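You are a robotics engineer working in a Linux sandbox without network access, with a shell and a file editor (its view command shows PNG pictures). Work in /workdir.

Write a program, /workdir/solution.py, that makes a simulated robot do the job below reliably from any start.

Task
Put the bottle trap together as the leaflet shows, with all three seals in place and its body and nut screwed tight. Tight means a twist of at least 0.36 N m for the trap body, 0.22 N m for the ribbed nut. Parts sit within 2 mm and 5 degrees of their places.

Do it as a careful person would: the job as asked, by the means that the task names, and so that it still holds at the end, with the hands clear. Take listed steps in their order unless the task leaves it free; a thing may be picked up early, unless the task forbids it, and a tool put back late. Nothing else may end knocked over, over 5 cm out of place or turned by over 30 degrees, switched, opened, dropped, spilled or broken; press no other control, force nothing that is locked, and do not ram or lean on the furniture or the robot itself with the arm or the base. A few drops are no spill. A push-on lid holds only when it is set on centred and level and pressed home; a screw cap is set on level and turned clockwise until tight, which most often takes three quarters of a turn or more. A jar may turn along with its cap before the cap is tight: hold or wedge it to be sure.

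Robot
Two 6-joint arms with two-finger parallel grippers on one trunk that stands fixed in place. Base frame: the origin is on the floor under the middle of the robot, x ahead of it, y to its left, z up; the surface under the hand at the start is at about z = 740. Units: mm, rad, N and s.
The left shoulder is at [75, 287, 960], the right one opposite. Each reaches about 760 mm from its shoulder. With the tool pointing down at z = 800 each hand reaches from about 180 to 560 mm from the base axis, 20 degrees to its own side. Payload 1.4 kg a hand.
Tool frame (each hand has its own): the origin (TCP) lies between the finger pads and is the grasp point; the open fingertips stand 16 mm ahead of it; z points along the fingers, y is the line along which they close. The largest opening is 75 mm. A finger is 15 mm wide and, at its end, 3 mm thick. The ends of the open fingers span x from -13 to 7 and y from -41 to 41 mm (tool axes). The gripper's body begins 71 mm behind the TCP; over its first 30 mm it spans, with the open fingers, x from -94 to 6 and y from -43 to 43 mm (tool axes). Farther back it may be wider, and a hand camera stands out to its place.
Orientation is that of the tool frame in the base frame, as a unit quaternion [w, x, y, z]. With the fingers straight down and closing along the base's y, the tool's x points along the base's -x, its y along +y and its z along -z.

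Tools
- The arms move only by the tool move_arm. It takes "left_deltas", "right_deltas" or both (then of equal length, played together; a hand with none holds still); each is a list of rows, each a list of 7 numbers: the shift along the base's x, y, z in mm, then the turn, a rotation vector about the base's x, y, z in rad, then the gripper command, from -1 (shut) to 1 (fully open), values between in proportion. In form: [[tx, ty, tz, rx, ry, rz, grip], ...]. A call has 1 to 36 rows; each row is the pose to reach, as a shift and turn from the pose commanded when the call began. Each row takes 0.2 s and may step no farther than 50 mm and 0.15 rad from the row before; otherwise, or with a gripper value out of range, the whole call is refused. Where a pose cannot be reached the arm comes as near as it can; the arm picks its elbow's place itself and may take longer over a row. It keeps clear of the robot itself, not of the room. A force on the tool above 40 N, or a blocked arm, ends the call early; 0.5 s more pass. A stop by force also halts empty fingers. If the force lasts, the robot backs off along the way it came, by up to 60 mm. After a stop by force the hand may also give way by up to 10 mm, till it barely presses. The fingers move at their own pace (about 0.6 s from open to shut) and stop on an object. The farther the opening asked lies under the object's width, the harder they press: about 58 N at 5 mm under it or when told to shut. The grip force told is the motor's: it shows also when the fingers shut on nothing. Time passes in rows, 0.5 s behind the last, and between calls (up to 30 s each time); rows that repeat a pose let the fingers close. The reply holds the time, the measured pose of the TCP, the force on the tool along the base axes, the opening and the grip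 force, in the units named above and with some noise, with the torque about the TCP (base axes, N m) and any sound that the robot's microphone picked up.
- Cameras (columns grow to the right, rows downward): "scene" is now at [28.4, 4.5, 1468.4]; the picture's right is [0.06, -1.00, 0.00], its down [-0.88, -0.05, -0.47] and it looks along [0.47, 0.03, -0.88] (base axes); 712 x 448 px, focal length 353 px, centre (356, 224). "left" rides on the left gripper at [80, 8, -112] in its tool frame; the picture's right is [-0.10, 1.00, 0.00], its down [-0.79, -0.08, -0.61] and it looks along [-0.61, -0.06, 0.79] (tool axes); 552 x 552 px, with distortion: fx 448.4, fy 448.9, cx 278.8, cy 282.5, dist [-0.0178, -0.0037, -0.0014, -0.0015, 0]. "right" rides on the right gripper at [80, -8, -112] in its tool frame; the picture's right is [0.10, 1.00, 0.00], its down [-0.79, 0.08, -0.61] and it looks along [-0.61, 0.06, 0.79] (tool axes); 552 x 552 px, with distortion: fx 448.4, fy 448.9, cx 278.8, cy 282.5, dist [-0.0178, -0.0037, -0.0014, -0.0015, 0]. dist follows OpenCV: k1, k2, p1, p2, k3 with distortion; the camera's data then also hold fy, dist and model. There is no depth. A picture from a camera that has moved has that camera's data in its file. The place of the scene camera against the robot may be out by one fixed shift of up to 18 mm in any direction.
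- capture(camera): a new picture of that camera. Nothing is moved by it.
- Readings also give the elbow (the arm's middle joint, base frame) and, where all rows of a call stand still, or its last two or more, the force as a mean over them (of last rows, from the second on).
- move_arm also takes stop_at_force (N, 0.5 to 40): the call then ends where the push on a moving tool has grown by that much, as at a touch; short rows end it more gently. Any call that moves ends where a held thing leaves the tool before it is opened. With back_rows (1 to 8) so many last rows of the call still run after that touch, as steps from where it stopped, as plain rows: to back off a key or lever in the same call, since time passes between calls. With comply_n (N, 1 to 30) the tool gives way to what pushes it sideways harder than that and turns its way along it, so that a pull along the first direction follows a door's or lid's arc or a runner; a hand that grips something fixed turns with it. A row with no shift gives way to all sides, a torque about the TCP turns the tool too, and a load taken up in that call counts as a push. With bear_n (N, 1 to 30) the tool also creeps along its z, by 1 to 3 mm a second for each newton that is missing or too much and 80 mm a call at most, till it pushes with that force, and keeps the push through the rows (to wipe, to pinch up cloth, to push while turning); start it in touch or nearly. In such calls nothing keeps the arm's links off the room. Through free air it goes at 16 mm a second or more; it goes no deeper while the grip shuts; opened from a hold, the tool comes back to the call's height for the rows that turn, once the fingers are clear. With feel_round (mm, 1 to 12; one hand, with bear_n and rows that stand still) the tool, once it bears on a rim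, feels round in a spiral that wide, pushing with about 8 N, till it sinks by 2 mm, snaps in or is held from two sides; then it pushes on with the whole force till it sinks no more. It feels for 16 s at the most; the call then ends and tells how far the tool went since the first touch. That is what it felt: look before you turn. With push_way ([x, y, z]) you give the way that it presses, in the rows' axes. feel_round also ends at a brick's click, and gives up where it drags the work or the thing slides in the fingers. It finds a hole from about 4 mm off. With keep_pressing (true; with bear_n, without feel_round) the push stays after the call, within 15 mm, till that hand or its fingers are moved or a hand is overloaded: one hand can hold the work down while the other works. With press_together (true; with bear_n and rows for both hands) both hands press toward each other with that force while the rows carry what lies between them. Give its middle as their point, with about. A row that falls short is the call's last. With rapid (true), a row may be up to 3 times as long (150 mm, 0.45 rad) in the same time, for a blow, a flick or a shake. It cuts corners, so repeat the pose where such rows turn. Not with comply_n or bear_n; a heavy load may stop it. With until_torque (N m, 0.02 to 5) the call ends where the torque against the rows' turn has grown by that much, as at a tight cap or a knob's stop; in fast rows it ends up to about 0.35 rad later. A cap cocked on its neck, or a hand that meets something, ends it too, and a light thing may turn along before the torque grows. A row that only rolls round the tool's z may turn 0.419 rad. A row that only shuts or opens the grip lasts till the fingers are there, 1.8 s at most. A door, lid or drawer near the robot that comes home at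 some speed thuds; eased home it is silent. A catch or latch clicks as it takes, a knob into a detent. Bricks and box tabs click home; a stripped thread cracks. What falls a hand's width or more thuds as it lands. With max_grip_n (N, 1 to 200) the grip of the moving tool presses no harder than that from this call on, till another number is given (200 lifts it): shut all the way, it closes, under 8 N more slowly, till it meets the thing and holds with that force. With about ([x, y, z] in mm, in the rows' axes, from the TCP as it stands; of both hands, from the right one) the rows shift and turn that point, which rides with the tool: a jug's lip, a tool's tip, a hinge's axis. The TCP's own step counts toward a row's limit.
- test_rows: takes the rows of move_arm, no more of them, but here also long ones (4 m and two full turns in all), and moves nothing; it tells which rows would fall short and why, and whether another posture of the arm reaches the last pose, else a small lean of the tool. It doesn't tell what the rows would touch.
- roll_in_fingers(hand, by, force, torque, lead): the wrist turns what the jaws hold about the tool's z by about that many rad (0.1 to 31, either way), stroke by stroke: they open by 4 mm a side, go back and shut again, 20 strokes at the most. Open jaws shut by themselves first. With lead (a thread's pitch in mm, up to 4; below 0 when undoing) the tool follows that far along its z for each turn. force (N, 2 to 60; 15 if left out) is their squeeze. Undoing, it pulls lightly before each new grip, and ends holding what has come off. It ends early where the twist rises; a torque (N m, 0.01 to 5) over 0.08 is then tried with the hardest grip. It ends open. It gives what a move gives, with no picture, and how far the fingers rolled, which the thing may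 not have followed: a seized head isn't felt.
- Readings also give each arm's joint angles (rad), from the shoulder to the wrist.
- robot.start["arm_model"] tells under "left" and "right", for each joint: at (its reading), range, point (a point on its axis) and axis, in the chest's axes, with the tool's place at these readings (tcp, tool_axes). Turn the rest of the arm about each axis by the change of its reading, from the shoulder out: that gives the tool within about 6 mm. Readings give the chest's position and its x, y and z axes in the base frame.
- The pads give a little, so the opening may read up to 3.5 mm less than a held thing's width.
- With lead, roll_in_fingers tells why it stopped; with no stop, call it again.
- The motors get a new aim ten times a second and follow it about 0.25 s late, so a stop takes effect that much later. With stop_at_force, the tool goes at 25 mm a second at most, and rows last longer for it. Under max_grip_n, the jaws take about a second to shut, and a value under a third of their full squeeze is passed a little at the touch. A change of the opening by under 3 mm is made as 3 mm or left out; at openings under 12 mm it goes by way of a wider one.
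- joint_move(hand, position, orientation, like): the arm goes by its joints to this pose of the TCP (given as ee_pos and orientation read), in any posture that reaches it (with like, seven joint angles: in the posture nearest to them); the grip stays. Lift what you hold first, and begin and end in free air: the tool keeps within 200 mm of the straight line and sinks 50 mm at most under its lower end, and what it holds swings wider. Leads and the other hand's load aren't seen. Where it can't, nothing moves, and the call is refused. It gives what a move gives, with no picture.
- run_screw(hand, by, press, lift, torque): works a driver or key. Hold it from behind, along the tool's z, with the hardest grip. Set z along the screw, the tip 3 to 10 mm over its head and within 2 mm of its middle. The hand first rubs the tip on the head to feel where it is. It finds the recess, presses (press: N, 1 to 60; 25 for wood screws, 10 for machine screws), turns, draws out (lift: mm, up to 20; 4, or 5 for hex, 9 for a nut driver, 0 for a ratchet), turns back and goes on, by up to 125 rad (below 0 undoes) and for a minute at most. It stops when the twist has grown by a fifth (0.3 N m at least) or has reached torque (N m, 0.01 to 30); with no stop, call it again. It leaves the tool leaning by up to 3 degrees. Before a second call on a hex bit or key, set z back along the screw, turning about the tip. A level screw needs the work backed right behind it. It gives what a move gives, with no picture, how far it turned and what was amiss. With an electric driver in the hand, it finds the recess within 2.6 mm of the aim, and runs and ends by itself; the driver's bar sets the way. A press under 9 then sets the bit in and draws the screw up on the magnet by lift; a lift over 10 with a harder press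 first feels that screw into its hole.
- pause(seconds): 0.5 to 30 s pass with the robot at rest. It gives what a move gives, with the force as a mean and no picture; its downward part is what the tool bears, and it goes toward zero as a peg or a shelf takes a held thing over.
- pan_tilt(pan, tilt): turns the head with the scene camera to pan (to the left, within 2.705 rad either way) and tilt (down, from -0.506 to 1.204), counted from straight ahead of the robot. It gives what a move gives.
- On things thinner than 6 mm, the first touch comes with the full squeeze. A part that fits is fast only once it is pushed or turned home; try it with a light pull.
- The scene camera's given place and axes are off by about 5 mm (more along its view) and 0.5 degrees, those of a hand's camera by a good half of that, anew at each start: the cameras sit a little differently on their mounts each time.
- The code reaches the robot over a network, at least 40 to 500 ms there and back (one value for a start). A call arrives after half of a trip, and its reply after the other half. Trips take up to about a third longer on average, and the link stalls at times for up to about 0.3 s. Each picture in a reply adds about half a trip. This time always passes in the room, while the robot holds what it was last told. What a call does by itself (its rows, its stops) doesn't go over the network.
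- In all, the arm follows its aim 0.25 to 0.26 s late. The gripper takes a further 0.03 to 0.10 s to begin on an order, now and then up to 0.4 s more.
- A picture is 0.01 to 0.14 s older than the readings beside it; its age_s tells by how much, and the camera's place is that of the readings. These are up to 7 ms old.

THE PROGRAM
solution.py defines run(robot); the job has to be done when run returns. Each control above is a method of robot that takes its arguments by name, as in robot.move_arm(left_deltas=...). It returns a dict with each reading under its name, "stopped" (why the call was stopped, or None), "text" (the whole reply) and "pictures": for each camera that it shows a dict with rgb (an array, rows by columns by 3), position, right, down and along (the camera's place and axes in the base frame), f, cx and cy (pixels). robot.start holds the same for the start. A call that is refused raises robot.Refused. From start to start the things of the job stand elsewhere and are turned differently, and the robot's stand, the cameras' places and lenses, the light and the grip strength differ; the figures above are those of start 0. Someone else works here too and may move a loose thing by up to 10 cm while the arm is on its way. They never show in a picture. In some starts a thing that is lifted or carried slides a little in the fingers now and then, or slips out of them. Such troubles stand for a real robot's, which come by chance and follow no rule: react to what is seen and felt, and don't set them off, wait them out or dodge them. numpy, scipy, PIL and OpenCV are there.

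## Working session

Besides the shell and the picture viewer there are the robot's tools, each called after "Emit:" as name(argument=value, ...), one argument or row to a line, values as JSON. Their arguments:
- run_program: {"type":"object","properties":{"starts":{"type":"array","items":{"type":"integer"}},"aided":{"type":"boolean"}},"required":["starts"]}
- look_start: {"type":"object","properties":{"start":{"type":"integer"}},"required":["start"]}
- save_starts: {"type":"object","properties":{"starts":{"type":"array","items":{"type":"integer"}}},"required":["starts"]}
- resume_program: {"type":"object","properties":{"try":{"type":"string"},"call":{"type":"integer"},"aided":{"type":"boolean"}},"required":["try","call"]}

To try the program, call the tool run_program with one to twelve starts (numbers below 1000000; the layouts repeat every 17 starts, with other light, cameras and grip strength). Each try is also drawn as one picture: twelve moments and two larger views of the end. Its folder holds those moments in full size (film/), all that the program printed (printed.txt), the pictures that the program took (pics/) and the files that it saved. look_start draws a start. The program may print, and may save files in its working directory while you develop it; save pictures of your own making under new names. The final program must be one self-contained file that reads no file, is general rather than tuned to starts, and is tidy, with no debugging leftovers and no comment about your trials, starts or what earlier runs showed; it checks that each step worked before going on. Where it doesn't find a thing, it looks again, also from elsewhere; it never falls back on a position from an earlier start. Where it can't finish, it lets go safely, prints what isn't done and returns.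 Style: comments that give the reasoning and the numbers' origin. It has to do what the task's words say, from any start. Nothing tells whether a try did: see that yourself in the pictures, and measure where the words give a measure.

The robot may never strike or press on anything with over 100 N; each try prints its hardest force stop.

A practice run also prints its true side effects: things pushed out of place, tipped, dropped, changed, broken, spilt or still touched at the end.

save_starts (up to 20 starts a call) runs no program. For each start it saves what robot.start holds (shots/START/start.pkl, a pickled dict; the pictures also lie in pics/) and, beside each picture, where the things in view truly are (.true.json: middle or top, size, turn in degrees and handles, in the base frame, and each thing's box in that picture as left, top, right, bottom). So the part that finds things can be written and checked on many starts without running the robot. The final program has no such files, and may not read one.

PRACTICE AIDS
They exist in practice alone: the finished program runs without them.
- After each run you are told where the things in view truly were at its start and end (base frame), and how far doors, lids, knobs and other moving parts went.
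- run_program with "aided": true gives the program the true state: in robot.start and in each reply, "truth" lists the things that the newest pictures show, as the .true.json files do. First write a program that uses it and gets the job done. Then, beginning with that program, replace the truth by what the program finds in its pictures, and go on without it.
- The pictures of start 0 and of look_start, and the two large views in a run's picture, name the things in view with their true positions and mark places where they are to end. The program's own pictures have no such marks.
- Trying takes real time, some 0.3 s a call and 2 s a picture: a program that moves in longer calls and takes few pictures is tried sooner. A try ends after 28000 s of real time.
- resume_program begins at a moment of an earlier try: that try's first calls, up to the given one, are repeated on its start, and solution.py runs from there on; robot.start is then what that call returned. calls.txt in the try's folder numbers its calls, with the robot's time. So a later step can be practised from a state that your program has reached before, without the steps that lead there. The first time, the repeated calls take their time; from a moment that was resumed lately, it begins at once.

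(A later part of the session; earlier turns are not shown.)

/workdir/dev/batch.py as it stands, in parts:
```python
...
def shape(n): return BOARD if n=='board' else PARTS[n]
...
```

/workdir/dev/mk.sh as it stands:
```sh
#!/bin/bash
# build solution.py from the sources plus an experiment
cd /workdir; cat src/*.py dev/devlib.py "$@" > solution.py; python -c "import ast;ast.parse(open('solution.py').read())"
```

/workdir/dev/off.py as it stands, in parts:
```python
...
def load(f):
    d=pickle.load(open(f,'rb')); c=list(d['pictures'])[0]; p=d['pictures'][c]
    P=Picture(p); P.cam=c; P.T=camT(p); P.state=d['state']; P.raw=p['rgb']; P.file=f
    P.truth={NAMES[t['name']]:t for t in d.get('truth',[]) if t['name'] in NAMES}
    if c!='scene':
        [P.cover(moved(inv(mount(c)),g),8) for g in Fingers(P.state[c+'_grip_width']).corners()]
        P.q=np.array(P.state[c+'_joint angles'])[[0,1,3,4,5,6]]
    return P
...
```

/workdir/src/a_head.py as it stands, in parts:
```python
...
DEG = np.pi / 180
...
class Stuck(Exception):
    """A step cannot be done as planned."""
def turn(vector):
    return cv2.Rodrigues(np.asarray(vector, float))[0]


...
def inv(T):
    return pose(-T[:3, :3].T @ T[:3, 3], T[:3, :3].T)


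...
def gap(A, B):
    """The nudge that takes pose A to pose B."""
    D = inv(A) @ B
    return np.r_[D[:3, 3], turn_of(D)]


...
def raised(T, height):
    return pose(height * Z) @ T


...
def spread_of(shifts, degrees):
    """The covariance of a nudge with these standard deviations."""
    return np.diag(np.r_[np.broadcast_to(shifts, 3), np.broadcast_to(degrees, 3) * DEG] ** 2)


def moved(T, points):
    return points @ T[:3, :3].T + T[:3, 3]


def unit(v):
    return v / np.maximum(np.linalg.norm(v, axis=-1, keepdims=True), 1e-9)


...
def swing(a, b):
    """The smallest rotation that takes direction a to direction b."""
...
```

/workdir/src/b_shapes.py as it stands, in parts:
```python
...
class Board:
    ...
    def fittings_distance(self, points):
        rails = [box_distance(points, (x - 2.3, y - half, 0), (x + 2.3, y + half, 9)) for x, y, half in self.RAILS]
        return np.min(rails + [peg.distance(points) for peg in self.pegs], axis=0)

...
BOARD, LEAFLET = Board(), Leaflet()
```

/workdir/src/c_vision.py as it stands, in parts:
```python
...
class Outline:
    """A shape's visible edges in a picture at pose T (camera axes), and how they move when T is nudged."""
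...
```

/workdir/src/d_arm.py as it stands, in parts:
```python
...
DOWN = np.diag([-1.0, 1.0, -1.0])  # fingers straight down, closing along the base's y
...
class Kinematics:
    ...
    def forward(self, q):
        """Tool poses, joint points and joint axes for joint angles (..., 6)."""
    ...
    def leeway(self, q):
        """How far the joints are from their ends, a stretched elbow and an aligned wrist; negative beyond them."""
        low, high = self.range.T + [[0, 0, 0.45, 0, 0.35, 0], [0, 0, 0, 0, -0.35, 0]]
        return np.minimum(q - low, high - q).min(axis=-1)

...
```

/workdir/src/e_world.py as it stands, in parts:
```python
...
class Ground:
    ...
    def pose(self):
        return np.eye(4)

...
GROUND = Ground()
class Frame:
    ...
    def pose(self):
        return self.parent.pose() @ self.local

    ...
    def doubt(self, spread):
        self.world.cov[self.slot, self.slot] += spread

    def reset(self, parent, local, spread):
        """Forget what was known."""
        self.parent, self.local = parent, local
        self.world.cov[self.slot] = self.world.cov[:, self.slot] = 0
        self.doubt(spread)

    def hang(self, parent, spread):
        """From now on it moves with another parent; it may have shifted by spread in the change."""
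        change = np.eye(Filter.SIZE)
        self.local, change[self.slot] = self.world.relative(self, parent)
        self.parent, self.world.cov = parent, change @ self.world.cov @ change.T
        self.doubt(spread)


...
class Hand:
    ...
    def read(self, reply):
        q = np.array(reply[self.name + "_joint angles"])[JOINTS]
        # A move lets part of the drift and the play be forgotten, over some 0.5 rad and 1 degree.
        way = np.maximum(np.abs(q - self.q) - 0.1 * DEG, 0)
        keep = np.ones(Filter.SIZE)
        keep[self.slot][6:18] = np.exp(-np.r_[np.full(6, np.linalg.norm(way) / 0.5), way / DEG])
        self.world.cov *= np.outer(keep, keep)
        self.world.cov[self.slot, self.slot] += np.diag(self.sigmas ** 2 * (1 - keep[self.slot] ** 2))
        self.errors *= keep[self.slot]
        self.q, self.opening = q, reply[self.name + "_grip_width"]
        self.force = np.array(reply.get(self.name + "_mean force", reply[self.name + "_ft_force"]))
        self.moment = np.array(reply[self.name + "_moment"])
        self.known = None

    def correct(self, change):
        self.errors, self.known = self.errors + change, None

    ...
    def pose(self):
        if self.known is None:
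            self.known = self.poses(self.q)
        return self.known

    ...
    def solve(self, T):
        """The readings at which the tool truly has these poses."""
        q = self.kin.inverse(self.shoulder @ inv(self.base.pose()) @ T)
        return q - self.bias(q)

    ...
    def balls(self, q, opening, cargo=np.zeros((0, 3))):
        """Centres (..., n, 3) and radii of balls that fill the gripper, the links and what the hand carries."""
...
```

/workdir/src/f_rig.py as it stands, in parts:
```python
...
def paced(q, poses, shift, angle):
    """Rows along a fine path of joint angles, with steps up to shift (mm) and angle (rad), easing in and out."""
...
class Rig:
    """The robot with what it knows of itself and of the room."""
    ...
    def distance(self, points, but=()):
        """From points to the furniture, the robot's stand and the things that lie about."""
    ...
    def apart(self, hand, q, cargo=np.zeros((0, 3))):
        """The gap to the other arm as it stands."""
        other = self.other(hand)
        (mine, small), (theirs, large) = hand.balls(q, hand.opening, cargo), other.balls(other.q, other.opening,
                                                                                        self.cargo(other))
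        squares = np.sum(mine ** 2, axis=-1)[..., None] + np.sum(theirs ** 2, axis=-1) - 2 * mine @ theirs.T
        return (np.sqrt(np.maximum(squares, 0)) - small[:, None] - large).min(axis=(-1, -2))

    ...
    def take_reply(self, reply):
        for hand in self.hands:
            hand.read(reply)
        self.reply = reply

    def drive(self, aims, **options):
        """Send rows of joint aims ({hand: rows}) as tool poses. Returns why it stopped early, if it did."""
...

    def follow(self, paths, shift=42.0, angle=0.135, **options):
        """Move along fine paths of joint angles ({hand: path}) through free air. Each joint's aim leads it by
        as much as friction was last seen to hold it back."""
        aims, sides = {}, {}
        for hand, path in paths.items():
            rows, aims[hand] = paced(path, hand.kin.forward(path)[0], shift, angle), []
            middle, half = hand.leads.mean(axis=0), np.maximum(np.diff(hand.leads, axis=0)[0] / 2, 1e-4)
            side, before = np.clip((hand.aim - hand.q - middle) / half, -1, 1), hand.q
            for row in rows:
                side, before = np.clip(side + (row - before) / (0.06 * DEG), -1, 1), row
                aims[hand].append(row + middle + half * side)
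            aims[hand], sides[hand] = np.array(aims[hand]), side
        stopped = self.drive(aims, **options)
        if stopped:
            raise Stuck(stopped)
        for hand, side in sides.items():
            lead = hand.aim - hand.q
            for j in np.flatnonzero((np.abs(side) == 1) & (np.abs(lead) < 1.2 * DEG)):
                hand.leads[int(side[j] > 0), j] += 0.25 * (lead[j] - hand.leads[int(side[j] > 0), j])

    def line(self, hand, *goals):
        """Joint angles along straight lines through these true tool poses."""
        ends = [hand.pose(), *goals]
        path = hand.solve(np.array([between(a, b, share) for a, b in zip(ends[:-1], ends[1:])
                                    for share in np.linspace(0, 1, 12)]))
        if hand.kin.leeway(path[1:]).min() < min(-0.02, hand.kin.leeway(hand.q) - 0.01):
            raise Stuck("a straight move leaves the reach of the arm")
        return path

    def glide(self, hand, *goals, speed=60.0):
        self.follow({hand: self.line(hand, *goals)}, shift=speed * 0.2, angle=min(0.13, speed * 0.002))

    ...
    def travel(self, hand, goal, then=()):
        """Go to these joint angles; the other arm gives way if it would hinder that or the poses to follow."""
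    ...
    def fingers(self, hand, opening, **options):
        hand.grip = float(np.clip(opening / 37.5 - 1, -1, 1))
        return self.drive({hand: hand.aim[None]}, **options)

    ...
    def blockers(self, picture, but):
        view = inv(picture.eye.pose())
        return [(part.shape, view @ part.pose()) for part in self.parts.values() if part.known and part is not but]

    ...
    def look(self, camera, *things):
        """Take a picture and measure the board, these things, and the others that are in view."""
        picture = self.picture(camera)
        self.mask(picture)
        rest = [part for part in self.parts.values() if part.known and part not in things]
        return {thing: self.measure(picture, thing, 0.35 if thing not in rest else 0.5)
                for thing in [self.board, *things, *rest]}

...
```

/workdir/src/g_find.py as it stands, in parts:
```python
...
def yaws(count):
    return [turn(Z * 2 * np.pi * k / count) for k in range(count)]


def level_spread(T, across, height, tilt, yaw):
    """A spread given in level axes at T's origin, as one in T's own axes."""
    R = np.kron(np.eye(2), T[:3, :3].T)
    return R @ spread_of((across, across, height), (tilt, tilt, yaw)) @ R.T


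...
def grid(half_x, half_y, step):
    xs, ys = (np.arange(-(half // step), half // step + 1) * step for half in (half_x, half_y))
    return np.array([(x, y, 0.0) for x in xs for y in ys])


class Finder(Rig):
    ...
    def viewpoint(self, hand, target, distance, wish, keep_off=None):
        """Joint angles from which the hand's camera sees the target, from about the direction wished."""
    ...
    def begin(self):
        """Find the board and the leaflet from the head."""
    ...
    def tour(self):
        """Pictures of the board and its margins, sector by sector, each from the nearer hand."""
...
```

```bash
cd /workdir; python - <<'E'
import re
s=open('src/f_rig.py').read()
old=s[s.index('    def follow(self'):s.index('    def line(self')]
new='''    def follow(self, paths, shift=42.0, angle=0.135, **options):
        """Move along fine paths of joint angles ({hand: path}) through free air. Each joint's aim leads it by
        as much as friction was last seen to hold it back in that direction."""
        aims, sides = {}, {}
        for hand, path in paths.items():
            rows, aims[hand] = paced(path, hand.kin.forward(path)[0], shift, angle), []
            middle, half = hand.leads.mean(axis=0), np.maximum(np.diff(hand.leads, axis=0)[0] / 2, 1e-4)
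            side, before = np.clip((hand.aim - hand.q - middle) / half, -1, 1), hand.q
            for row in rows:
                side, before = np.clip(side + (row - before) / (0.012 * DEG), -1, 1), row
                aims[hand].append(row + middle + half * side)
            aims[hand], sides[hand] = np.array(aims[hand]), side
        stopped = self.drive(aims, **options)
        if stopped:
            raise Stuck(stopped)
        for hand, side in sides.items():
            usual = np.array([-hand.STICTION, hand.STICTION])
            if shift > 20:  # a fast joint coasts on, and in a new posture what was learnt no longer holds
                hand.leads = (hand.leads + usual) / 2
            else:
                hand.leads = np.where([side <= -1, side >= 1], hand.aim - hand.q, hand.leads)
                hand.leads = np.clip(hand.leads, usual - 0.5 * DEG, usual + 0.5 * DEG)

'''
s=s.replace(old,new)
open('src/f_rig.py','w').write(s)
s=open('src/e_world.py').read()
s=s.replace("""        self.known = None

    def correct(self, change):
        self.errors, self.known = self.errors + change, None""","""        self.tool = None

    def correct(self, change):
        self.errors, self.tool = self.errors + change, None""").replace("""        if self.known is None:
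            self.known = self.poses(self.q)
        return self.known""","""        if self.tool is None:
            self.tool = self.poses(self.q)
        return self.tool""")
open('src/e_world.py','w').write(s)
E
cat > src/h_hands.py <<'E'
# ---------------------------------------------------------------------------------------------------------------
# Picking up and setting down.

class Grasp:
    """How the fingers take a part: they close across its axis, their lowest corner at height tip on it."""
    ROLLS, TILTS = np.arange(24) * 15 * DEG, np.arange(-6, 7) * 15 * DEG

    def __init__(self, tip, width, force, wall=0.0, play=14.0):
        self.tip, self.width, self.force, self.wall = tip, width, force, wall
        self.opening = min(75.0, width + play)

    def poses(self, tilt):
        """The tool's poses in the part's axes, all round it. The pads' ends are 14 mm squares, 9 mm ahead of the TCP."""
        height = self.tip + 7 * (abs(np.sin(tilt)) + abs(np.cos(tilt)))
        return np.array([pose(rotation=turn(Z * roll)) @ pose((0, side, height), turn(Y * tilt) @ DOWN) @ pose(-9 * Z)
                         for side in {self.wall, -self.wall} for roll in self.ROLLS])


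GRASPS = {
    "cup": Grasp(5.0, 60.0, 20),
    "seal": Grasp(-3.0, 3.4, 20, wall=28.35),
    "body": Grasp(28.0, 44.6, 50, play=20),
    "tube": Grasp(41.0, 37.6, 30, play=20),
    "cone": Grasp(0.0, 5.5, 20, wall=19.25),
    "nut": Grasp(-4.0, 53.0, 30),
    "pipe": Grasp(28.0, 48.0, 30, play=18),
    "washer": Grasp(-2.5, 6.6, 20, wall=17.1, play=12),
}


class Handler(Finder):
    def ease(self, hand, poses, opening, cargo=np.zeros((0, 3)), but=()):
        """How well the arm can stand at these poses: 1 with all the room and leeway wished, under 0 not at all.
        The farther a spot of the arm is from the fingertips, the less surely its place is known."""
        q = hand.solve(poses)
        ease = np.minimum(hand.kin.leeway(q) / 0.25, 1)
        able = ease > 0
        if able.any():
            centres, radii = hand.balls(q[able], opening, cargo)
            far = np.linalg.norm(centres - (poses[able] @ [0, 0, 14, 1])[:, None, :3], axis=-1) - opening / 2
            wished = 3 + 0.15 * np.clip(far, 0, 200)
            ease[able] = np.minimum(ease[able], ((self.distance(centres, but) - radii) / wished).min(axis=-1) - 0.25)
        return ease

    def ease_of_grasps(self, hand, part, T, tilt, lift):
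        """For the part at pose T: the ease of coming in along the fingers, and of moving it straight up by lift."""
        grasp = GRASPS[part.name]
        poses = T @ grasp.poses(tilt)
        ease = self.ease(hand, raised(poses, 2), grasp.opening, but=[part])
        for stage in (poses @ pose(-35 * Z), raised(poses, lift)):
            able = ease > 0
            if able.any():
                ease[able] = np.minimum(ease[able], self.ease(hand, stage[able], grasp.opening, but=[part]))
        return ease

    def settle(self, hand, T, tolerance=0.4, tries=5):
        """Creep on till the fingertips are within the tolerance of where they are at pose T."""
        for _ in range(tries):
            miss = (hand.pose() - T) @ [0, 0, 10, 1]
            self.log("settle", miss[:3], gap(T, hand.pose())[3:] / DEG, (hand.solve(T) - hand.q) / DEG * 10, (hand.aim - hand.q) / DEG * 10)
            if np.linalg.norm(miss) < tolerance:
                return
            self.glide(hand, T, speed=30)

    def pick(self, hand, part, G):
        grasp = GRASPS[part.name]
        T = part.pose() @ G
        hand.grip = grasp.opening / 37.5 - 1
        self.travel(hand, hand.solve(T @ pose(-35 * Z)), [T])
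        for standoff in (22, 0):
            self.log("look", self.look(hand.name, part)[part])
            self.glide(hand, part.pose() @ G @ pose(-standoff * Z))
            self.settle(hand, part.pose() @ G @ pose(-standoff * Z), 1.0 if standoff else 0.6, 3)
        self.fingers(hand, 0, max_grip_n=grasp.force)
        self.log("gripped", hand.opening, self.reply[hand.name + "_finger_force"])
        part.hang(hand, spread_of(1.5, 2.5))
        self.glide(hand, raised(hand.pose(), 25))
        self.log("held", self.look(hand.name, part)[part], gap(inv(G), part.local) / SS)

    def release(self, hand, part, parent, opening):
        self.fingers(hand, opening)
        part.hang(parent, spread_of(1.5, 2.5))
        self.glide(hand, hand.pose() @ pose(-35 * Z))


E
cat > dev/devlib.py <<'E'

# ---- development only
import pickle,time,os,traceback
np.set_printoptions(precision=1,suppress=True,linewidth=200)
NAMES={'trap cup':'cup','cup seal':'seal','trap body':'body','dip tube':'tube','cone washer':'cone','ribbed nut':'nut','inlet pipe':'pipe','flat washer':'washer','trap parts board':'board'}
SS=np.array([1,1,1,DEG,DEG,DEG])
def LOG(*a):
    with open('log.txt','a') as f: print(*[round(float(x),2) if isinstance(x,(float,np.floating)) else x for x in a],file=f)
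class Recorder:
    def __init__(s,robot,limit=900,keep=True):
        s.r=robot; s.start=robot.start; s.n=0; s.limit=limit; s.truth={}; s.t=0; s.t0=time.time(); s.keep=keep; s.Refused=robot.Refused
        s.note('start',{},robot.start)
    def note(s,name,kw,r):
        s.t=r.get('time_s',s.t)
        for t in r.get('truth',[]):
            if t['name'] in NAMES: s.truth[NAMES[t['name']]]=dict(t,n=s.n)
        if s.keep:
            with open('replies.pkl','ab') as f: pickle.dump((name,kw,dict(r)),f)
        ex=[l for l in r.get('text','').split('\n') if l and not l.startswith(('left_','right_','chest','head','time_s','left joints','right joints'))]
        if ex and name not in('capture','start'): LOG('   TEXT',s.n,ex)
    def __getattr__(s,name):
        if name.startswith('__') or name=='r': raise AttributeError(name)
        def call(**kw):
            s.n+=1
            if s.n>s.limit: raise SystemExit('too many calls')
            r=getattr(s.r,name)(**kw); s.note(name,kw,r); return r
        return call
def say(rig,*a): LOG('[%d %.0f/%.0f]'%(rig.robot.n,rig.robot.t,time.time()-rig.robot.t0),*a)
Rig.log=say
def truepose(n,t):
    if n=='board': return pose(t['centre'][:2]+[750],turn(Z*t['yaw']*DEG))
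    R=turn(Z*t['yaw']*DEG)@turn(X*t['tilt']*DEG)
    return pose(t['centre']-13.5*R[:,0]*(n=='body'),R)
def priors(rig):
    tr=rig.robot.truth
    D=rig.board.pose()@inv(truepose('board',tr['board']))
    for n,p in rig.parts.items():
        if n in tr:
            T=D@truepose(n,tr[n]); p.reset(GROUND,T,level_spread(T,4,1 if n=='body' else .5,3 if n=='body' else .3,3)); p.known=True
def tru(rig,*names):
    say(rig,'TRUTH',*['%s %s tilt %s yaw %s @%d;'%(n,t['centre'],t['tilt'],t['yaw'],t['n']) for n in names for t in [rig.robot.truth[n]]])
_mask=Rig.mask
def _keep(self,picture):
    _mask(self,picture); self.last_picture=picture
Rig.mask=_keep
_look=Rig.look
def _looked(self,camera,*things,**kw):
    r=_look(self,camera,*things,**kw); P=self.last_picture
    im=np.clip(P.rgb*(150/max(np.percentile(P.rgb,90),1)),0,255).astype(np.uint8); im=cv2.resize(im,None,fx=2,fy=2)
    view=inv(P.eye.pose())
    for t in [self.board,*self.parts.values()]:
        if t.known:
            for u,v in Outline(P,t.shape,view@t.pose(),self.blockers(P,t)).pixels:
                cv2.circle(im,(int(round(2*u+.5)),int(round(2*v+.5))),1,(0,255,0) if r.get(t) else (255,0,255),-1)
    cv2.imwrite('o%03d.jpg'%self.robot.n,im[:,:,::-1],[1,85])
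    return r
Rig.look=_looked
def frames(rig):
    d={'ground':GROUND,'board':rig.board,'leaflet':rig.leaflet,**rig.parts}
    for h in rig.hands: d.update({h.name:h,h.name+'_base':h.base})
    d.update({k+'_eye':e for k,e in rig.eyes.items()})
    return d
def checkpoint(rig):
    F=frames(rig); name={id(v):k for k,v in F.items()}
    def pack(o): return {k:('@',name[id(v)]) if id(v) in name else v for k,v in vars(o).items() if id(v) in name or isinstance(v,(np.ndarray,float,int,bool,np.floating,np.bool_))}
    st={k:pack(o) for k,o in F.items()}; st['rig']=pack(rig)
    pickle.dump((st,rig.world.cov,rig.robot.n,rig.robot.truth),open('cp%03d.pkl'%rig.robot.n,'wb')); say(rig,'CHECKPOINT')
def restore(cls,robot,folder,call,limit=900):
    st,cov,n,truth=pickle.load(open('/workdir/runs/%s/cp%03d.pkl'%(folder,call),'rb'))
    k=folder.split('start')[1]; first=pickle.load(open('/workdir/runs/%s/start.pkl'%folder,'rb'))
    rec=Recorder(robot,limit); rec.start=first; rec.n=n; rec.truth=truth
    pickle.dump(first,open('start.pkl','wb'))
    rig=cls(rec); F=frames(rig); F['rig']=rig
    for k,d in st.items():
        for a,v in d.items(): setattr(F[k],a,F[v[1]] if isinstance(v,tuple) else v)
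    rig.world.cov=cov
    return rig
def fresh(cls,robot,limit=900):
    pickle.dump(dict(robot.start),open('start.pkl','wb'))
    return cls(Recorder(robot,limit))
E
cat > dev/x2.py <<'E'
def best_transfer(rig,part,target,lift=25,tilts=Grasp.TILTS,hands=None):
    best=(-9,)
    for hand in hands or rig.hands:
        for tilt in tilts:
            a=rig.ease_of_grasps(hand,part,part.pose(),tilt,25)
            if a.max()<=0: continue
            b=rig.ease_of_grasps(hand,part,target,tilt,lift)
            s=min(a.max(),b.max())-.25*abs(tilt)
            if s>best[0]:
                G=GRASPS[part.name].poses(tilt)
                k=np.argmax(a+.1*hand.kin.leeway(hand.solve(part.pose()@G)))
                best=(s,hand,G[k],tilt)
    say(rig,'plan',part.name,best[0],best[1].name,best[3]/DEG)
    return best[1],best[2]
def place_roll(rig,hand,part,target,lift,but=()):
    Ts=np.array([target@pose(rotation=R)@inv(part.local) for R in yaws(36)])
    e=np.min([rig.ease(hand,s,GRASPS[part.name].opening,but=[part,*but]) for s in (raised(Ts,3),raised(Ts,lift),Ts@pose(-35*Z))],axis=0)
    k=np.argmax(e+.1*hand.kin.leeway(hand.solve(Ts)))
    say(rig,'place ease',e[k])
    return Ts[k]
def aimed(hand,part,target):
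    P=part.pose()
    return pose(target[:3,3],swing(P[:3,2],target[:3,2])@P[:3,:3])@inv(part.local)
def find_site(rig,part):
    pts=moved(rig.board.pose(),grid(230,90,10))
    room=rig.distance(pts+30*Z,but=[part,rig.board])
    others=np.min([np.linalg.norm((pts-p.pose()[:3,3])[:,:2],axis=1)-p.shape.reach for p in rig.parts.values() if p is not part and p.known],axis=0)
    fit=BOARD.fittings_distance(moved(inv(rig.board.pose()),pts))
    sc=np.minimum(others,90)+np.minimum(fit,50)*2-.3*np.maximum(np.hypot(pts[:,0]-75,np.abs(pts[:,1])-287)-280,0)-.3*np.maximum(330-pts[:,0],0)
    return pts[np.argmax(sc)]
def watch(rig,hand,target):
    other=rig.other(hand)
    cam=hand.eye.pose()[:3,3]-target
    side=unit(np.cross(Z,cam)); side*=np.sign(side[1]*other.side)
    q=rig.viewpoint(other,target,200,side+.6*Z,lambda q:rig.apart(other,q)-25)
    rig.travel(other,q)
    return other
def run(robot):
    rig=fresh(Handler,robot,200)
    try:
        rig.begin()
        pics=list(rig.tour())
        priors(rig)
        cup,seal=rig.parts['cup'],rig.parts['seal']
        site=find_site(rig,cup); say(rig,'site',site,moved(inv(rig.board.pose()),site)); tru(rig,'cup')
        target=pose(site+27*Z)
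        hand,G=best_transfer(rig,cup,target)
        rig.pick(hand,cup,G); tru(rig,'cup')
        T=place_roll(rig,hand,cup,target,25)
        rig.travel(hand,hand.solve(raised(T,25)),[T])
        say(rig,'look',rig.look(hand.name,cup)[cup])
        for h in (5,0):
            rig.glide(hand,raised(aimed(hand,cup,target),h)); rig.settle(hand,raised(aimed(hand,cup,target),h),.6,4 if h else 1)
        rig.release(hand,cup,GROUND,75)
        say(rig,'look',rig.look(hand.name,cup)[cup],cup.pose()[:3,3],cup.pose()[:3,2]*57); tru(rig,'cup')
        checkpoint(rig)
        target=cup.pose()@pose(31*Z)
        hand,G=best_transfer(rig,seal,target)
        rig.pick(hand,seal,G); tru(rig,'seal')
        T=place_roll(rig,hand,seal,target,25)
        rig.travel(hand,hand.solve(raised(T,20)),[T])
        o=watch(rig,hand,target[:3,3])
        for h in (8,3,0):
            for c in (hand,o):
                r=rig.look(c.name,cup,seal); say(rig,'look',c.name,r[cup],r[seal],gap(cup.pose(),seal.pose())[:3])
            T=aimed(hand,seal,cup.pose()@pose((31+h)*Z))
            rig.glide(hand,T,speed=30); rig.settle(hand,T,.3,5)
        checkpoint(rig)
        for c in (hand,o):
            r=rig.look(c.name,cup,seal); say(rig,'look',c.name,r[cup],r[seal],gap(cup.pose(),seal.pose())[:3])
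        tru(rig,'cup','seal')
        rig.release(hand,seal,cup,14)
        seal.doubt(spread_of((1,1,8),(6,6,0)))
        for c in (hand,o):
            r=rig.look(c.name,cup,seal); say(rig,'look',c.name,r[cup],r[seal],gap(cup.pose(),seal.pose())[:3])
        tru(rig,'cup','seal')
        checkpoint(rig)
    except Exception:
        print(traceback.format_exc()[-900:])
E
dev/mk.sh dev/x2.py
```

```text
(no output)
```

Emit:
run_program(
  starts=[1,12],
  aided=true,
)

```text
start 1: the program ran to its end; ended at 85 s after 49 calls; force stops 0; side effects: trap seal is still touched; trap seal does not stay where it was left; picture: runs/009_start1/film.png
truly, at the start (base frame, mm): trap cup middle [474.0, -28.0, 777.0], turned -57.0 degrees; cup seal middle [283.0, 85.0, 761.0], turned -84.0 degrees; dip tube middle [234.0, -38.0, 798.0], turned 170.0 degrees; cone washer middle [307.0, -134.0, 763.0], turned -84.0 degrees; inlet pipe middle [436.0, -248.0, 791.0], turned -157.0 degrees; flat washer middle [317.0, -224.0, 761.0], turned -84.0 degrees; trap body middle [404.0, 124.0, 779.0], turned -63.0 degrees; ribbed nut middle [264.0, -293.0, 759.0], turned 14.0 degrees; trap parts board middle [345.0, -24.0, 752.0], turned -84.0 degrees; trap leaflet middle [673.0, -15.0, 873.0], turned -83.0 degrees
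truly, at the end (base frame, mm): trap cup middle [259.0, 197.0, 777.0], turned -110.0 degrees; cup seal middle [260.0, 195.0, 829.0], turned -51.0 degrees; dip tube middle [234.0, -38.0, 798.0], turned 170.0 degrees; cone washer middle [307.0, -134.0, 763.0], turned -84.0 degrees; inlet pipe middle [436.0, -248.0, 791.0], turned -157.0 degrees; flat washer middle [317.0, -224.0, 761.0], turned -84.0 degrees; trap body middle [404.0, 124.0, 779.0], turned -63.0 degrees; ribbed nut middle [264.0, -293.0, 759.0], turned 14.0 degrees; trap parts board middle [345.0, -24.0, 752.0], turned -84.0 degrees; trap leaflet middle [673.0, -15.0, 873.0], turned -83.0 degrees
Traceback (most recent call last):
  File "solution.py", line 1450, in run
    o=watch(rig,hand,target[:3,3])
  File "solution.py", line 1423, in watch
    q=rig.viewpoint(other,target,200,side+.6*Z,lambda q:rig.apart(other,q)-25)
  File "solution.py", line 1110, in viewpoint
    raise Stuck("the %s camera cannot be brought there" % hand.name)
<run_path>.Stuck: the right camera cannot be brought there

start 12: the program ran to its end; ended at 70 s after 52 calls; force stops 0; side effects: trap seal is still touched; picture: runs/009_start12/film.png
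truly, at the start (base frame, mm): trap cup middle [539.0, 19.0, 777.0], turned 159.0 degrees; cup seal middle [387.0, 121.0, 761.0], turned -82.0 degrees; dip tube middle [553.0, 124.0, 798.0], turned 149.0 degrees; cone washer middle [419.0, -97.0, 763.0], turned -82.0 degrees; inlet pipe middle [371.0, -262.0, 791.0], turned -132.0 degrees; flat washer middle [433.0, -186.0, 761.0], turned -82.0 degrees; trap body middle [389.0, 241.0, 776.0], turned -178.0 degrees; ribbed nut middle [338.0, -115.0, 759.0], turned -141.0 degrees; trap parts board middle [454.0, 14.0, 752.0], turned -82.0 degrees
truly, at the end (base frame, mm): trap cup middle [365.0, -2.0, 777.0], turned 140.0 degrees; cup seal middle [366.0, 3.0, 829.0], turned 40.0 degrees; dip tube middle [553.0, 124.0, 798.0], turned 149.0 degrees; cone washer middle [419.0, -97.0, 763.0], turned -82.0 degrees; inlet pipe middle [371.0, -262.0, 791.0], turned -132.0 degrees; flat washer middle [433.0, -186.0, 761.0], turned -82.0 degrees; trap body middle [389.0, 241.0, 777.0], turned -178.0 degrees; ribbed nut middle [338.0, -115.0, 759.0], turned -141.0 degrees; trap parts board middle [454.0, 14.0, 752.0], turned -82.0 degrees; trap leaflet middle [772.0, 9.0, 873.0], turned -94.0 degrees
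Traceback (most recent call last):
  File "solution.py", line 1450, in run
    o=watch(rig,hand,target[:3,3])
  File "solution.py", line 1423, in watch
    q=rig.viewpoint(other,target,200,side+.6*Z,lambda q:rig.apart(other,q)-25)
  File "solution.py", line 1110, in viewpoint
    raise Stuck("the %s camera cannot be brought there" % hand.name)
<run_path>.Stuck: the right camera cannot be brought there
```

```bash
cd /workdir; cut -c1-210 runs/009_start12/log.txt
```

```text
[15 22/36] site [363.2   8.4 750. ] [ -0. -90.   0.]
[15 22/36] TRUTH cup [539.0, 19.0, 777.0] tilt 0 yaw 159.0 @15;
[15 22/37] plan cup 0.87 left -30.0
[17 26/43] look 0.66
[18 28/45] settle [-0.9 -0.5 -0.9] [0.1 0.  0.1] [-0.7  0.2 -2.4  2.   0.9  0. ] [ 0.8  3.7 -5.4 -0.3 -1.4  2.3]
[19 29/47] settle [1.3 1.  0.6] [-0.1 -0.1 -0.2] [ 1.6  0.2  0.5  0.8 -0.3 -1.1] [ 0.1  3.9 -4.9  3.   1.9  1.1]
[20 30/48] settle [-2.9  1.3 -4.7] [0.1 0.6 0.3] [-0.7 -2.1 -5.2  0.8 -0.3  2.9] [ 0.1  1.7 -2.2  3.8 -1.6  0.7]
[22 31/52] look 0.59
[23 33/54] settle [0.4 1.2 1.1] [-0.1  0.1  0.1] [ 1.   0.6  2.  -3.7 -0.8  1.9] [ 1.1  2.3  0.4 -4.6  0.3  3.6]
[24 34/56] settle [ 1.1 -0.2  0.7] [ 0.1 -0.2 -0.1] [ 0.9 -0.5  2.   0.3  1.5 -0.5] [ 2.   1.8  1.3 -4.3 -0.4  3.2]
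[25 35/57] settle [ 0.2 -0.1 -0.1] [-0.1 -0.2 -0. ] [-0.2  0.6 -2.   3.2 -0.7 -0.5] [ 1.8 -5.  -0.7  2.1  1.2  0.2]
[26 37/61] gripped 58.6 16.3
[28 38/66] held 0.55 [ 1.  -0.1 -0.8  0.1 -0.3  0. ]
[28 38/66] TRUTH cup [536.0, 20.0, 798.0] tilt 1 yaw 159.0 @28;
[28 38/66] place ease 1.0
[30 41/73] look 0.54
[31 43/78] settle [-1.9  0.7 -1.6] [-0.2  0.3  0.1] [-2.5 -0.4 -2.7  0.4 -3.5 -0.8] [-0.3  2.3 -1.3 -3.1 -0.9  3.7]
[32 44/80] settle [-0.4  1.5 -0.1] [-0.3  0.5 -0.1] [-0.2  0.2  1.3 -5.4 -3.5 -0.8] [-0.9 -5.3 -1.9 -4.1 -4.4 -1.4]
[33 45/82] settle [ 1.4 -2.1  1.3] [ 0.1 -0.5  0.3] [-0.2  0.2  1.2  3.8  1.8  2.1] [-1.1  0.5 -0.   0.7 -2.7  0.7]
[34 46/85] settle [ 0.5  0.2 -0.5] [ 0.1 -0.2 -0.2] [ 1.5 -0.4 -1.6  3.8  1.8 -0.8] [ 0.4  1.9 -1.7  2.8  0.9  2.9]
[36 48/89] settle [-0.3  1.7  1.2] [ 0.1  0.3 -0.1] [ 1.8  2.5  0.6 -6.2  1.3  1.4] [ 2.1  4.5 -1.1 -5.4  1.6  3.2]
[40 52/99] look 0.64 [363.5   7.8 778.2] [ 0.   0.4 57. ]
[40 52/99] TRUTH cup [365.0, -2.0, 777.0] tilt 0 yaw 140.0 @40;
[40 52/99] CHECKPOINT
[40 52/99] plan seal 1.0 left 0.0
[42 56/107] look 0.93
[43 58/109] settle [ 2.3 -2.   0.6] [-0.3 -0.6  0.3] [0.2 0.9 1.  4.4 2.7 3.5] [-2.   5.  -2.2 -0.1 -1.   1.6]
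[44 58/111] settle [-2.5  1.2 -2.3] [ 0.3  0.1 -0.1] [ 0.2 -0.2 -5.9  2.6  1.  -0.6] [ 0.3  4.8 -2.5  3.6  3.6  2.3]
[45 60/113] settle [-0.6 -0.   1.2] [ 0.   0.4 -0. ] [-1.5 -0.2  2.7 -4.9 -2.6 -1.7] [-0.3 -3.2  0.5 -1.3  1.1 -0.1]
[47 60/116] look 0.95
[48 62/118] settle [-0.3  0.3 -0.3] [-0.  -0.  -0.2] [ 0.3  0.6 -1.9  1.9  0.  -1.3] [-0.1  5.  -0.7  0.9 -1.1 -0.8]
[49 64/121] gripped 3.0 25.1
[51 65/126] held 0.94 [ 0.5  0.2  2.6 -1.9  0.   0.1]
[51 65/126] TRUTH seal [386.0, 122.0, 783.0] tilt 2 yaw -82.0 @51;
[51 65/126] place ease 1.0
```

View /workdir/runs/009_start12/film.png

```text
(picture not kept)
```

```bash
cd /workdir; cat > dev/x3.py <<'E'
def run(robot):
    rig=fresh(Handler,robot,140)
    rig.begin()
    out=[]
    L,R=rig.hands
    for h in rig.hands: rig.travel(h,h.solve(pose([350,h.side*170,900],DOWN)))
    def rec(tag):
        out.append((tag,rig.robot.t,[(h.aim.copy(),h.q.copy(),h.force.copy(),h.moment.copy()) for h in rig.hands]))
    rec('start')
    base={h:h.aim.copy() for h in rig.hands}
    seq=np.r_[np.arange(1,13),np.arange(11,-13,-1),np.arange(-11,1)]*.1*DEG
    for k,d in enumerate(seq):
        rig.drive({h:(base[h]+d*np.array([1,1,-1,1,1,1]))[None] for h in rig.hands}); rec('step')
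        if k%12==5:
            rig.take_reply(rig.robot.pause(seconds=1.0)); rec('pause')
    rng=np.random.default_rng(0)
    for k in range(16):
        tgt={h:base[h]+rng.uniform(-.6,.6,6)*DEG*(k%2) for h in rig.hands}
        amp=np.array([.9,-.75,.62,-.52,.44,-.37,.3,-.24,.18,-.12,.06,0])[:,None]*np.array([.5,1,1,.9,.9,.8])*DEG
        if k>=8: amp=np.repeat(amp[:],2,axis=0)
        rig.drive({h:tgt[h]+amp for h in rig.hands}); rec('dither')
    pickle.dump(out,open('out.pkl','wb'))
E
dev/mk.sh dev/x3.py
```

```text
(no output)
```

Emit:
run_program(
  starts=[2,12],
  aided=true,
)

```text
start 2: the program crashed; ended at 10 s after 5 calls; force stops 0; side effects: none; picture: runs/010_start2/film.png
truly, at the start (base frame, mm): trap cup middle [295.0, 143.0, 777.0], turned -113.0 degrees; cup seal middle [317.0, 254.0, 761.0], turned -96.0 degrees; dip tube middle [405.0, 174.0, 798.0], turned 169.0 degrees; cone washer middle [294.0, 35.0, 763.0], turned -96.0 degrees; inlet pipe middle [392.0, -138.0, 791.0], turned 28.0 degrees; flat washer middle [285.0, -54.0, 761.0], turned -96.0 degrees; trap body middle [491.0, 130.0, 773.0], turned -67.0 degrees; ribbed nut middle [370.0, 330.0, 759.0], turned -31.0 degrees; trap parts board middle [355.0, 135.0, 752.0], turned -96.0 degrees; trap leaflet middle [683.0, 97.0, 873.0], turned -83.0 degrees
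truly, at the end (base frame, mm): trap cup middle [295.0, 143.0, 777.0], turned -113.0 degrees; cup seal middle [317.0, 254.0, 761.0], turned -96.0 degrees; dip tube middle [405.0, 174.0, 798.0], turned 169.0 degrees; cone washer middle [294.0, 35.0, 763.0], turned -96.0 degrees; inlet pipe middle [392.0, -138.0, 791.0], turned 28.0 degrees; flat washer middle [285.0, -54.0, 761.0], turned -96.0 degrees; trap body middle [491.0, 130.0, 773.0], turned -67.0 degrees; ribbed nut middle [370.0, 330.0, 759.0], turned -31.0 degrees; trap parts board middle [355.0, 135.0, 752.0], turned -96.0 degrees
Traceback (most recent call last):
  File "solution.py", line 1394, in run
    for h in rig.hands: rig.travel(h,h.solve(pose([350,h.side*170,900],DOWN)))
                        ~~~~~~~~~~^^^^^^^^^^^^^^^^^^^^^^^^^^^^^^^^^^^^^^^^^^^^
  File "solution.py", line 988, in travel
    raise Stuck("no free way for the %s arm" % hand.name)
<run_path>.Stuck: no free way for the right arm

start 12: the program ran to its end; ended at 119 s after 73 calls; force stops 0; side effects: none; picture: runs/010_start12/film.png
truly, at the start (base frame, mm): trap cup middle [539.0, 19.0, 777.0], turned 159.0 degrees; cup seal middle [387.0, 121.0, 761.0], turned -82.0 degrees; dip tube middle [553.0, 124.0, 798.0], turned 149.0 degrees; cone washer middle [419.0, -97.0, 763.0], turned -82.0 degrees; inlet pipe middle [371.0, -262.0, 791.0], turned -132.0 degrees; flat washer middle [433.0, -186.0, 761.0], turned -82.0 degrees; trap body middle [389.0, 241.0, 776.0], turned -178.0 degrees; ribbed nut middle [338.0, -115.0, 759.0], turned -141.0 degrees; trap parts board middle [454.0, 14.0, 752.0], turned -82.0 degrees
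truly, at the end (base frame, mm): trap cup middle [539.0, 19.0, 777.0], turned 159.0 degrees; cup seal middle [387.0, 121.0, 761.0], turned -82.0 degrees; dip tube middle [553.0, 124.0, 798.0], turned 149.0 degrees; cone washer middle [419.0, -97.0, 763.0], turned -82.0 degrees; inlet pipe middle [371.0, -262.0, 791.0], turned -132.0 degrees; flat washer middle [433.0, -186.0, 761.0], turned -82.0 degrees; trap body middle [389.0, 241.0, 776.0], turned -178.0 degrees; ribbed nut middle [338.0, -115.0, 759.0], turned -141.0 degrees; trap parts board middle [454.0, 14.0, 752.0], turned -82.0 degrees; trap leaflet middle [772.0, 9.0, 873.0], turned -94.0 degrees
```

```bash
cd /workdir; cat > dev/t12.py <<'E'
import pickle,numpy as np,cv2,sys
np.set_printoptions(precision=2,suppress=True,linewidth=200)
out=pickle.load(open(sys.argv[1],'rb')); D=np.pi/180
im=np.full((640,1500,3),255,np.uint8)
st=[o for o in out if o[0]!='dither']
for h in (0,1):
    A=np.array([o[2][h][0] for o in st]); Q=np.array([o[2][h][1] for o in st]); b=A[0]
    for j in range(6):
        c=np.array([125+250*j,160+320*h]); k=95
        cv2.line(im,tuple(c+[-115,115]),tuple(c+[115,-115]),(200,200,200))
        P=[(int(c[0]+k*(a-b[j])/D),int(c[1]-k*(q-b[j])/D)) for a,q in zip(A[:,j],Q[:,j])]
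        for i,(p,r) in enumerate(zip(P[:-1],P[1:])):
            cv2.line(im,p,r,(0,0,255) if st[i+1][0]=='pause' else (255,0,0),3 if st[i+1][0]=='pause' else 1); cv2.circle(im,r,2,(0,0,0),-1)
    di=[o for o in out if o[0]=='dither']
    if di: print(np.array([(o[2][h][0]-o[2][h][1])/D for o in di]))
cv2.imwrite('pics/a.png',im)
E
python dev/t12.py runs/010_start12/out.pkl
```

```text
[[-0.08 -0.03  0.13 -0.19 -0.    0.16]
 [ 0.06 -0.01 -0.11  0.06  0.09  0.04]
 [-0.02 -0.03 -0.04  0.04  0.05 -0.01]
 [ 0.08  0.04  0.08 -0.01  0.08  0.18]
 [-0.02 -0.03  0.13 -0.07  0.05  0.16]
 [-0.14  0.01  0.16 -0.09 -0.07 -0.03]
 [-0.08  0.03 -0.27  0.04 -0.   -0.12]
 [-0.12 -0.03 -0.19 -0.07 -0.01 -0.02]
 [-0.02 -0.03 -0.15  0.22 -0.    0.05]
 [-0.17 -0.15  0.1   0.05 -0.14  0.21]
 [-0.08 -0.03 -0.04  0.16 -0.    0.16]
 [ 0.01 -0.07 -0.01  0.05 -0.14  0.03]
 [ 0.09  0.03 -0.15  0.16 -0.12  0.05]
 [ 0.05 -0.02 -0.12  0.03  0.03  0.19]
 [-0.02 -0.03 -0.04  0.16  0.05  0.05]
 [-0.05  0.07 -0.18  0.13  0.03  0.05]]
[[-0.02 -0.02 -0.   -0.06 -0.    0.05]
 [-0.15 -0.11  0.06  0.   -0.03  0.05]
 [-0.08 -0.02  0.23 -0.18  0.05 -0.01]
 [ 0.03 -0.04 -0.13  0.12  0.07 -0.09]
 [-0.08 -0.13 -0.17  0.22 -0.12 -0.01]
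 [ 0.02 -0.    0.18 -0.13 -0.19 -0.01]
 [-0.08 -0.13 -0.    0.05  0.05 -0.24]
 [ 0.03  0.03 -0.07  0.2  -0.17 -0.09]
 [-0.02 -0.13 -0.    0.17 -0.   -0.01]
 [ 0.   -0.   -0.06  0.05 -0.11  0.04]
 [-0.02 -0.13  0.11 -0.06  0.05 -0.01]
 [-0.05 -0.   -0.11  0.05 -0.1   0.02]
 [-0.02 -0.02 -0.17  0.17 -0.   -0.01]
 [-0.09 -0.07  0.04 -0.01  0.01 -0.2 ]
 [-0.08 -0.02 -0.29  0.22 -0.   -0.01]
 [-0.03 -0.04  0.02  0.03  0.03 -0.09]]
```

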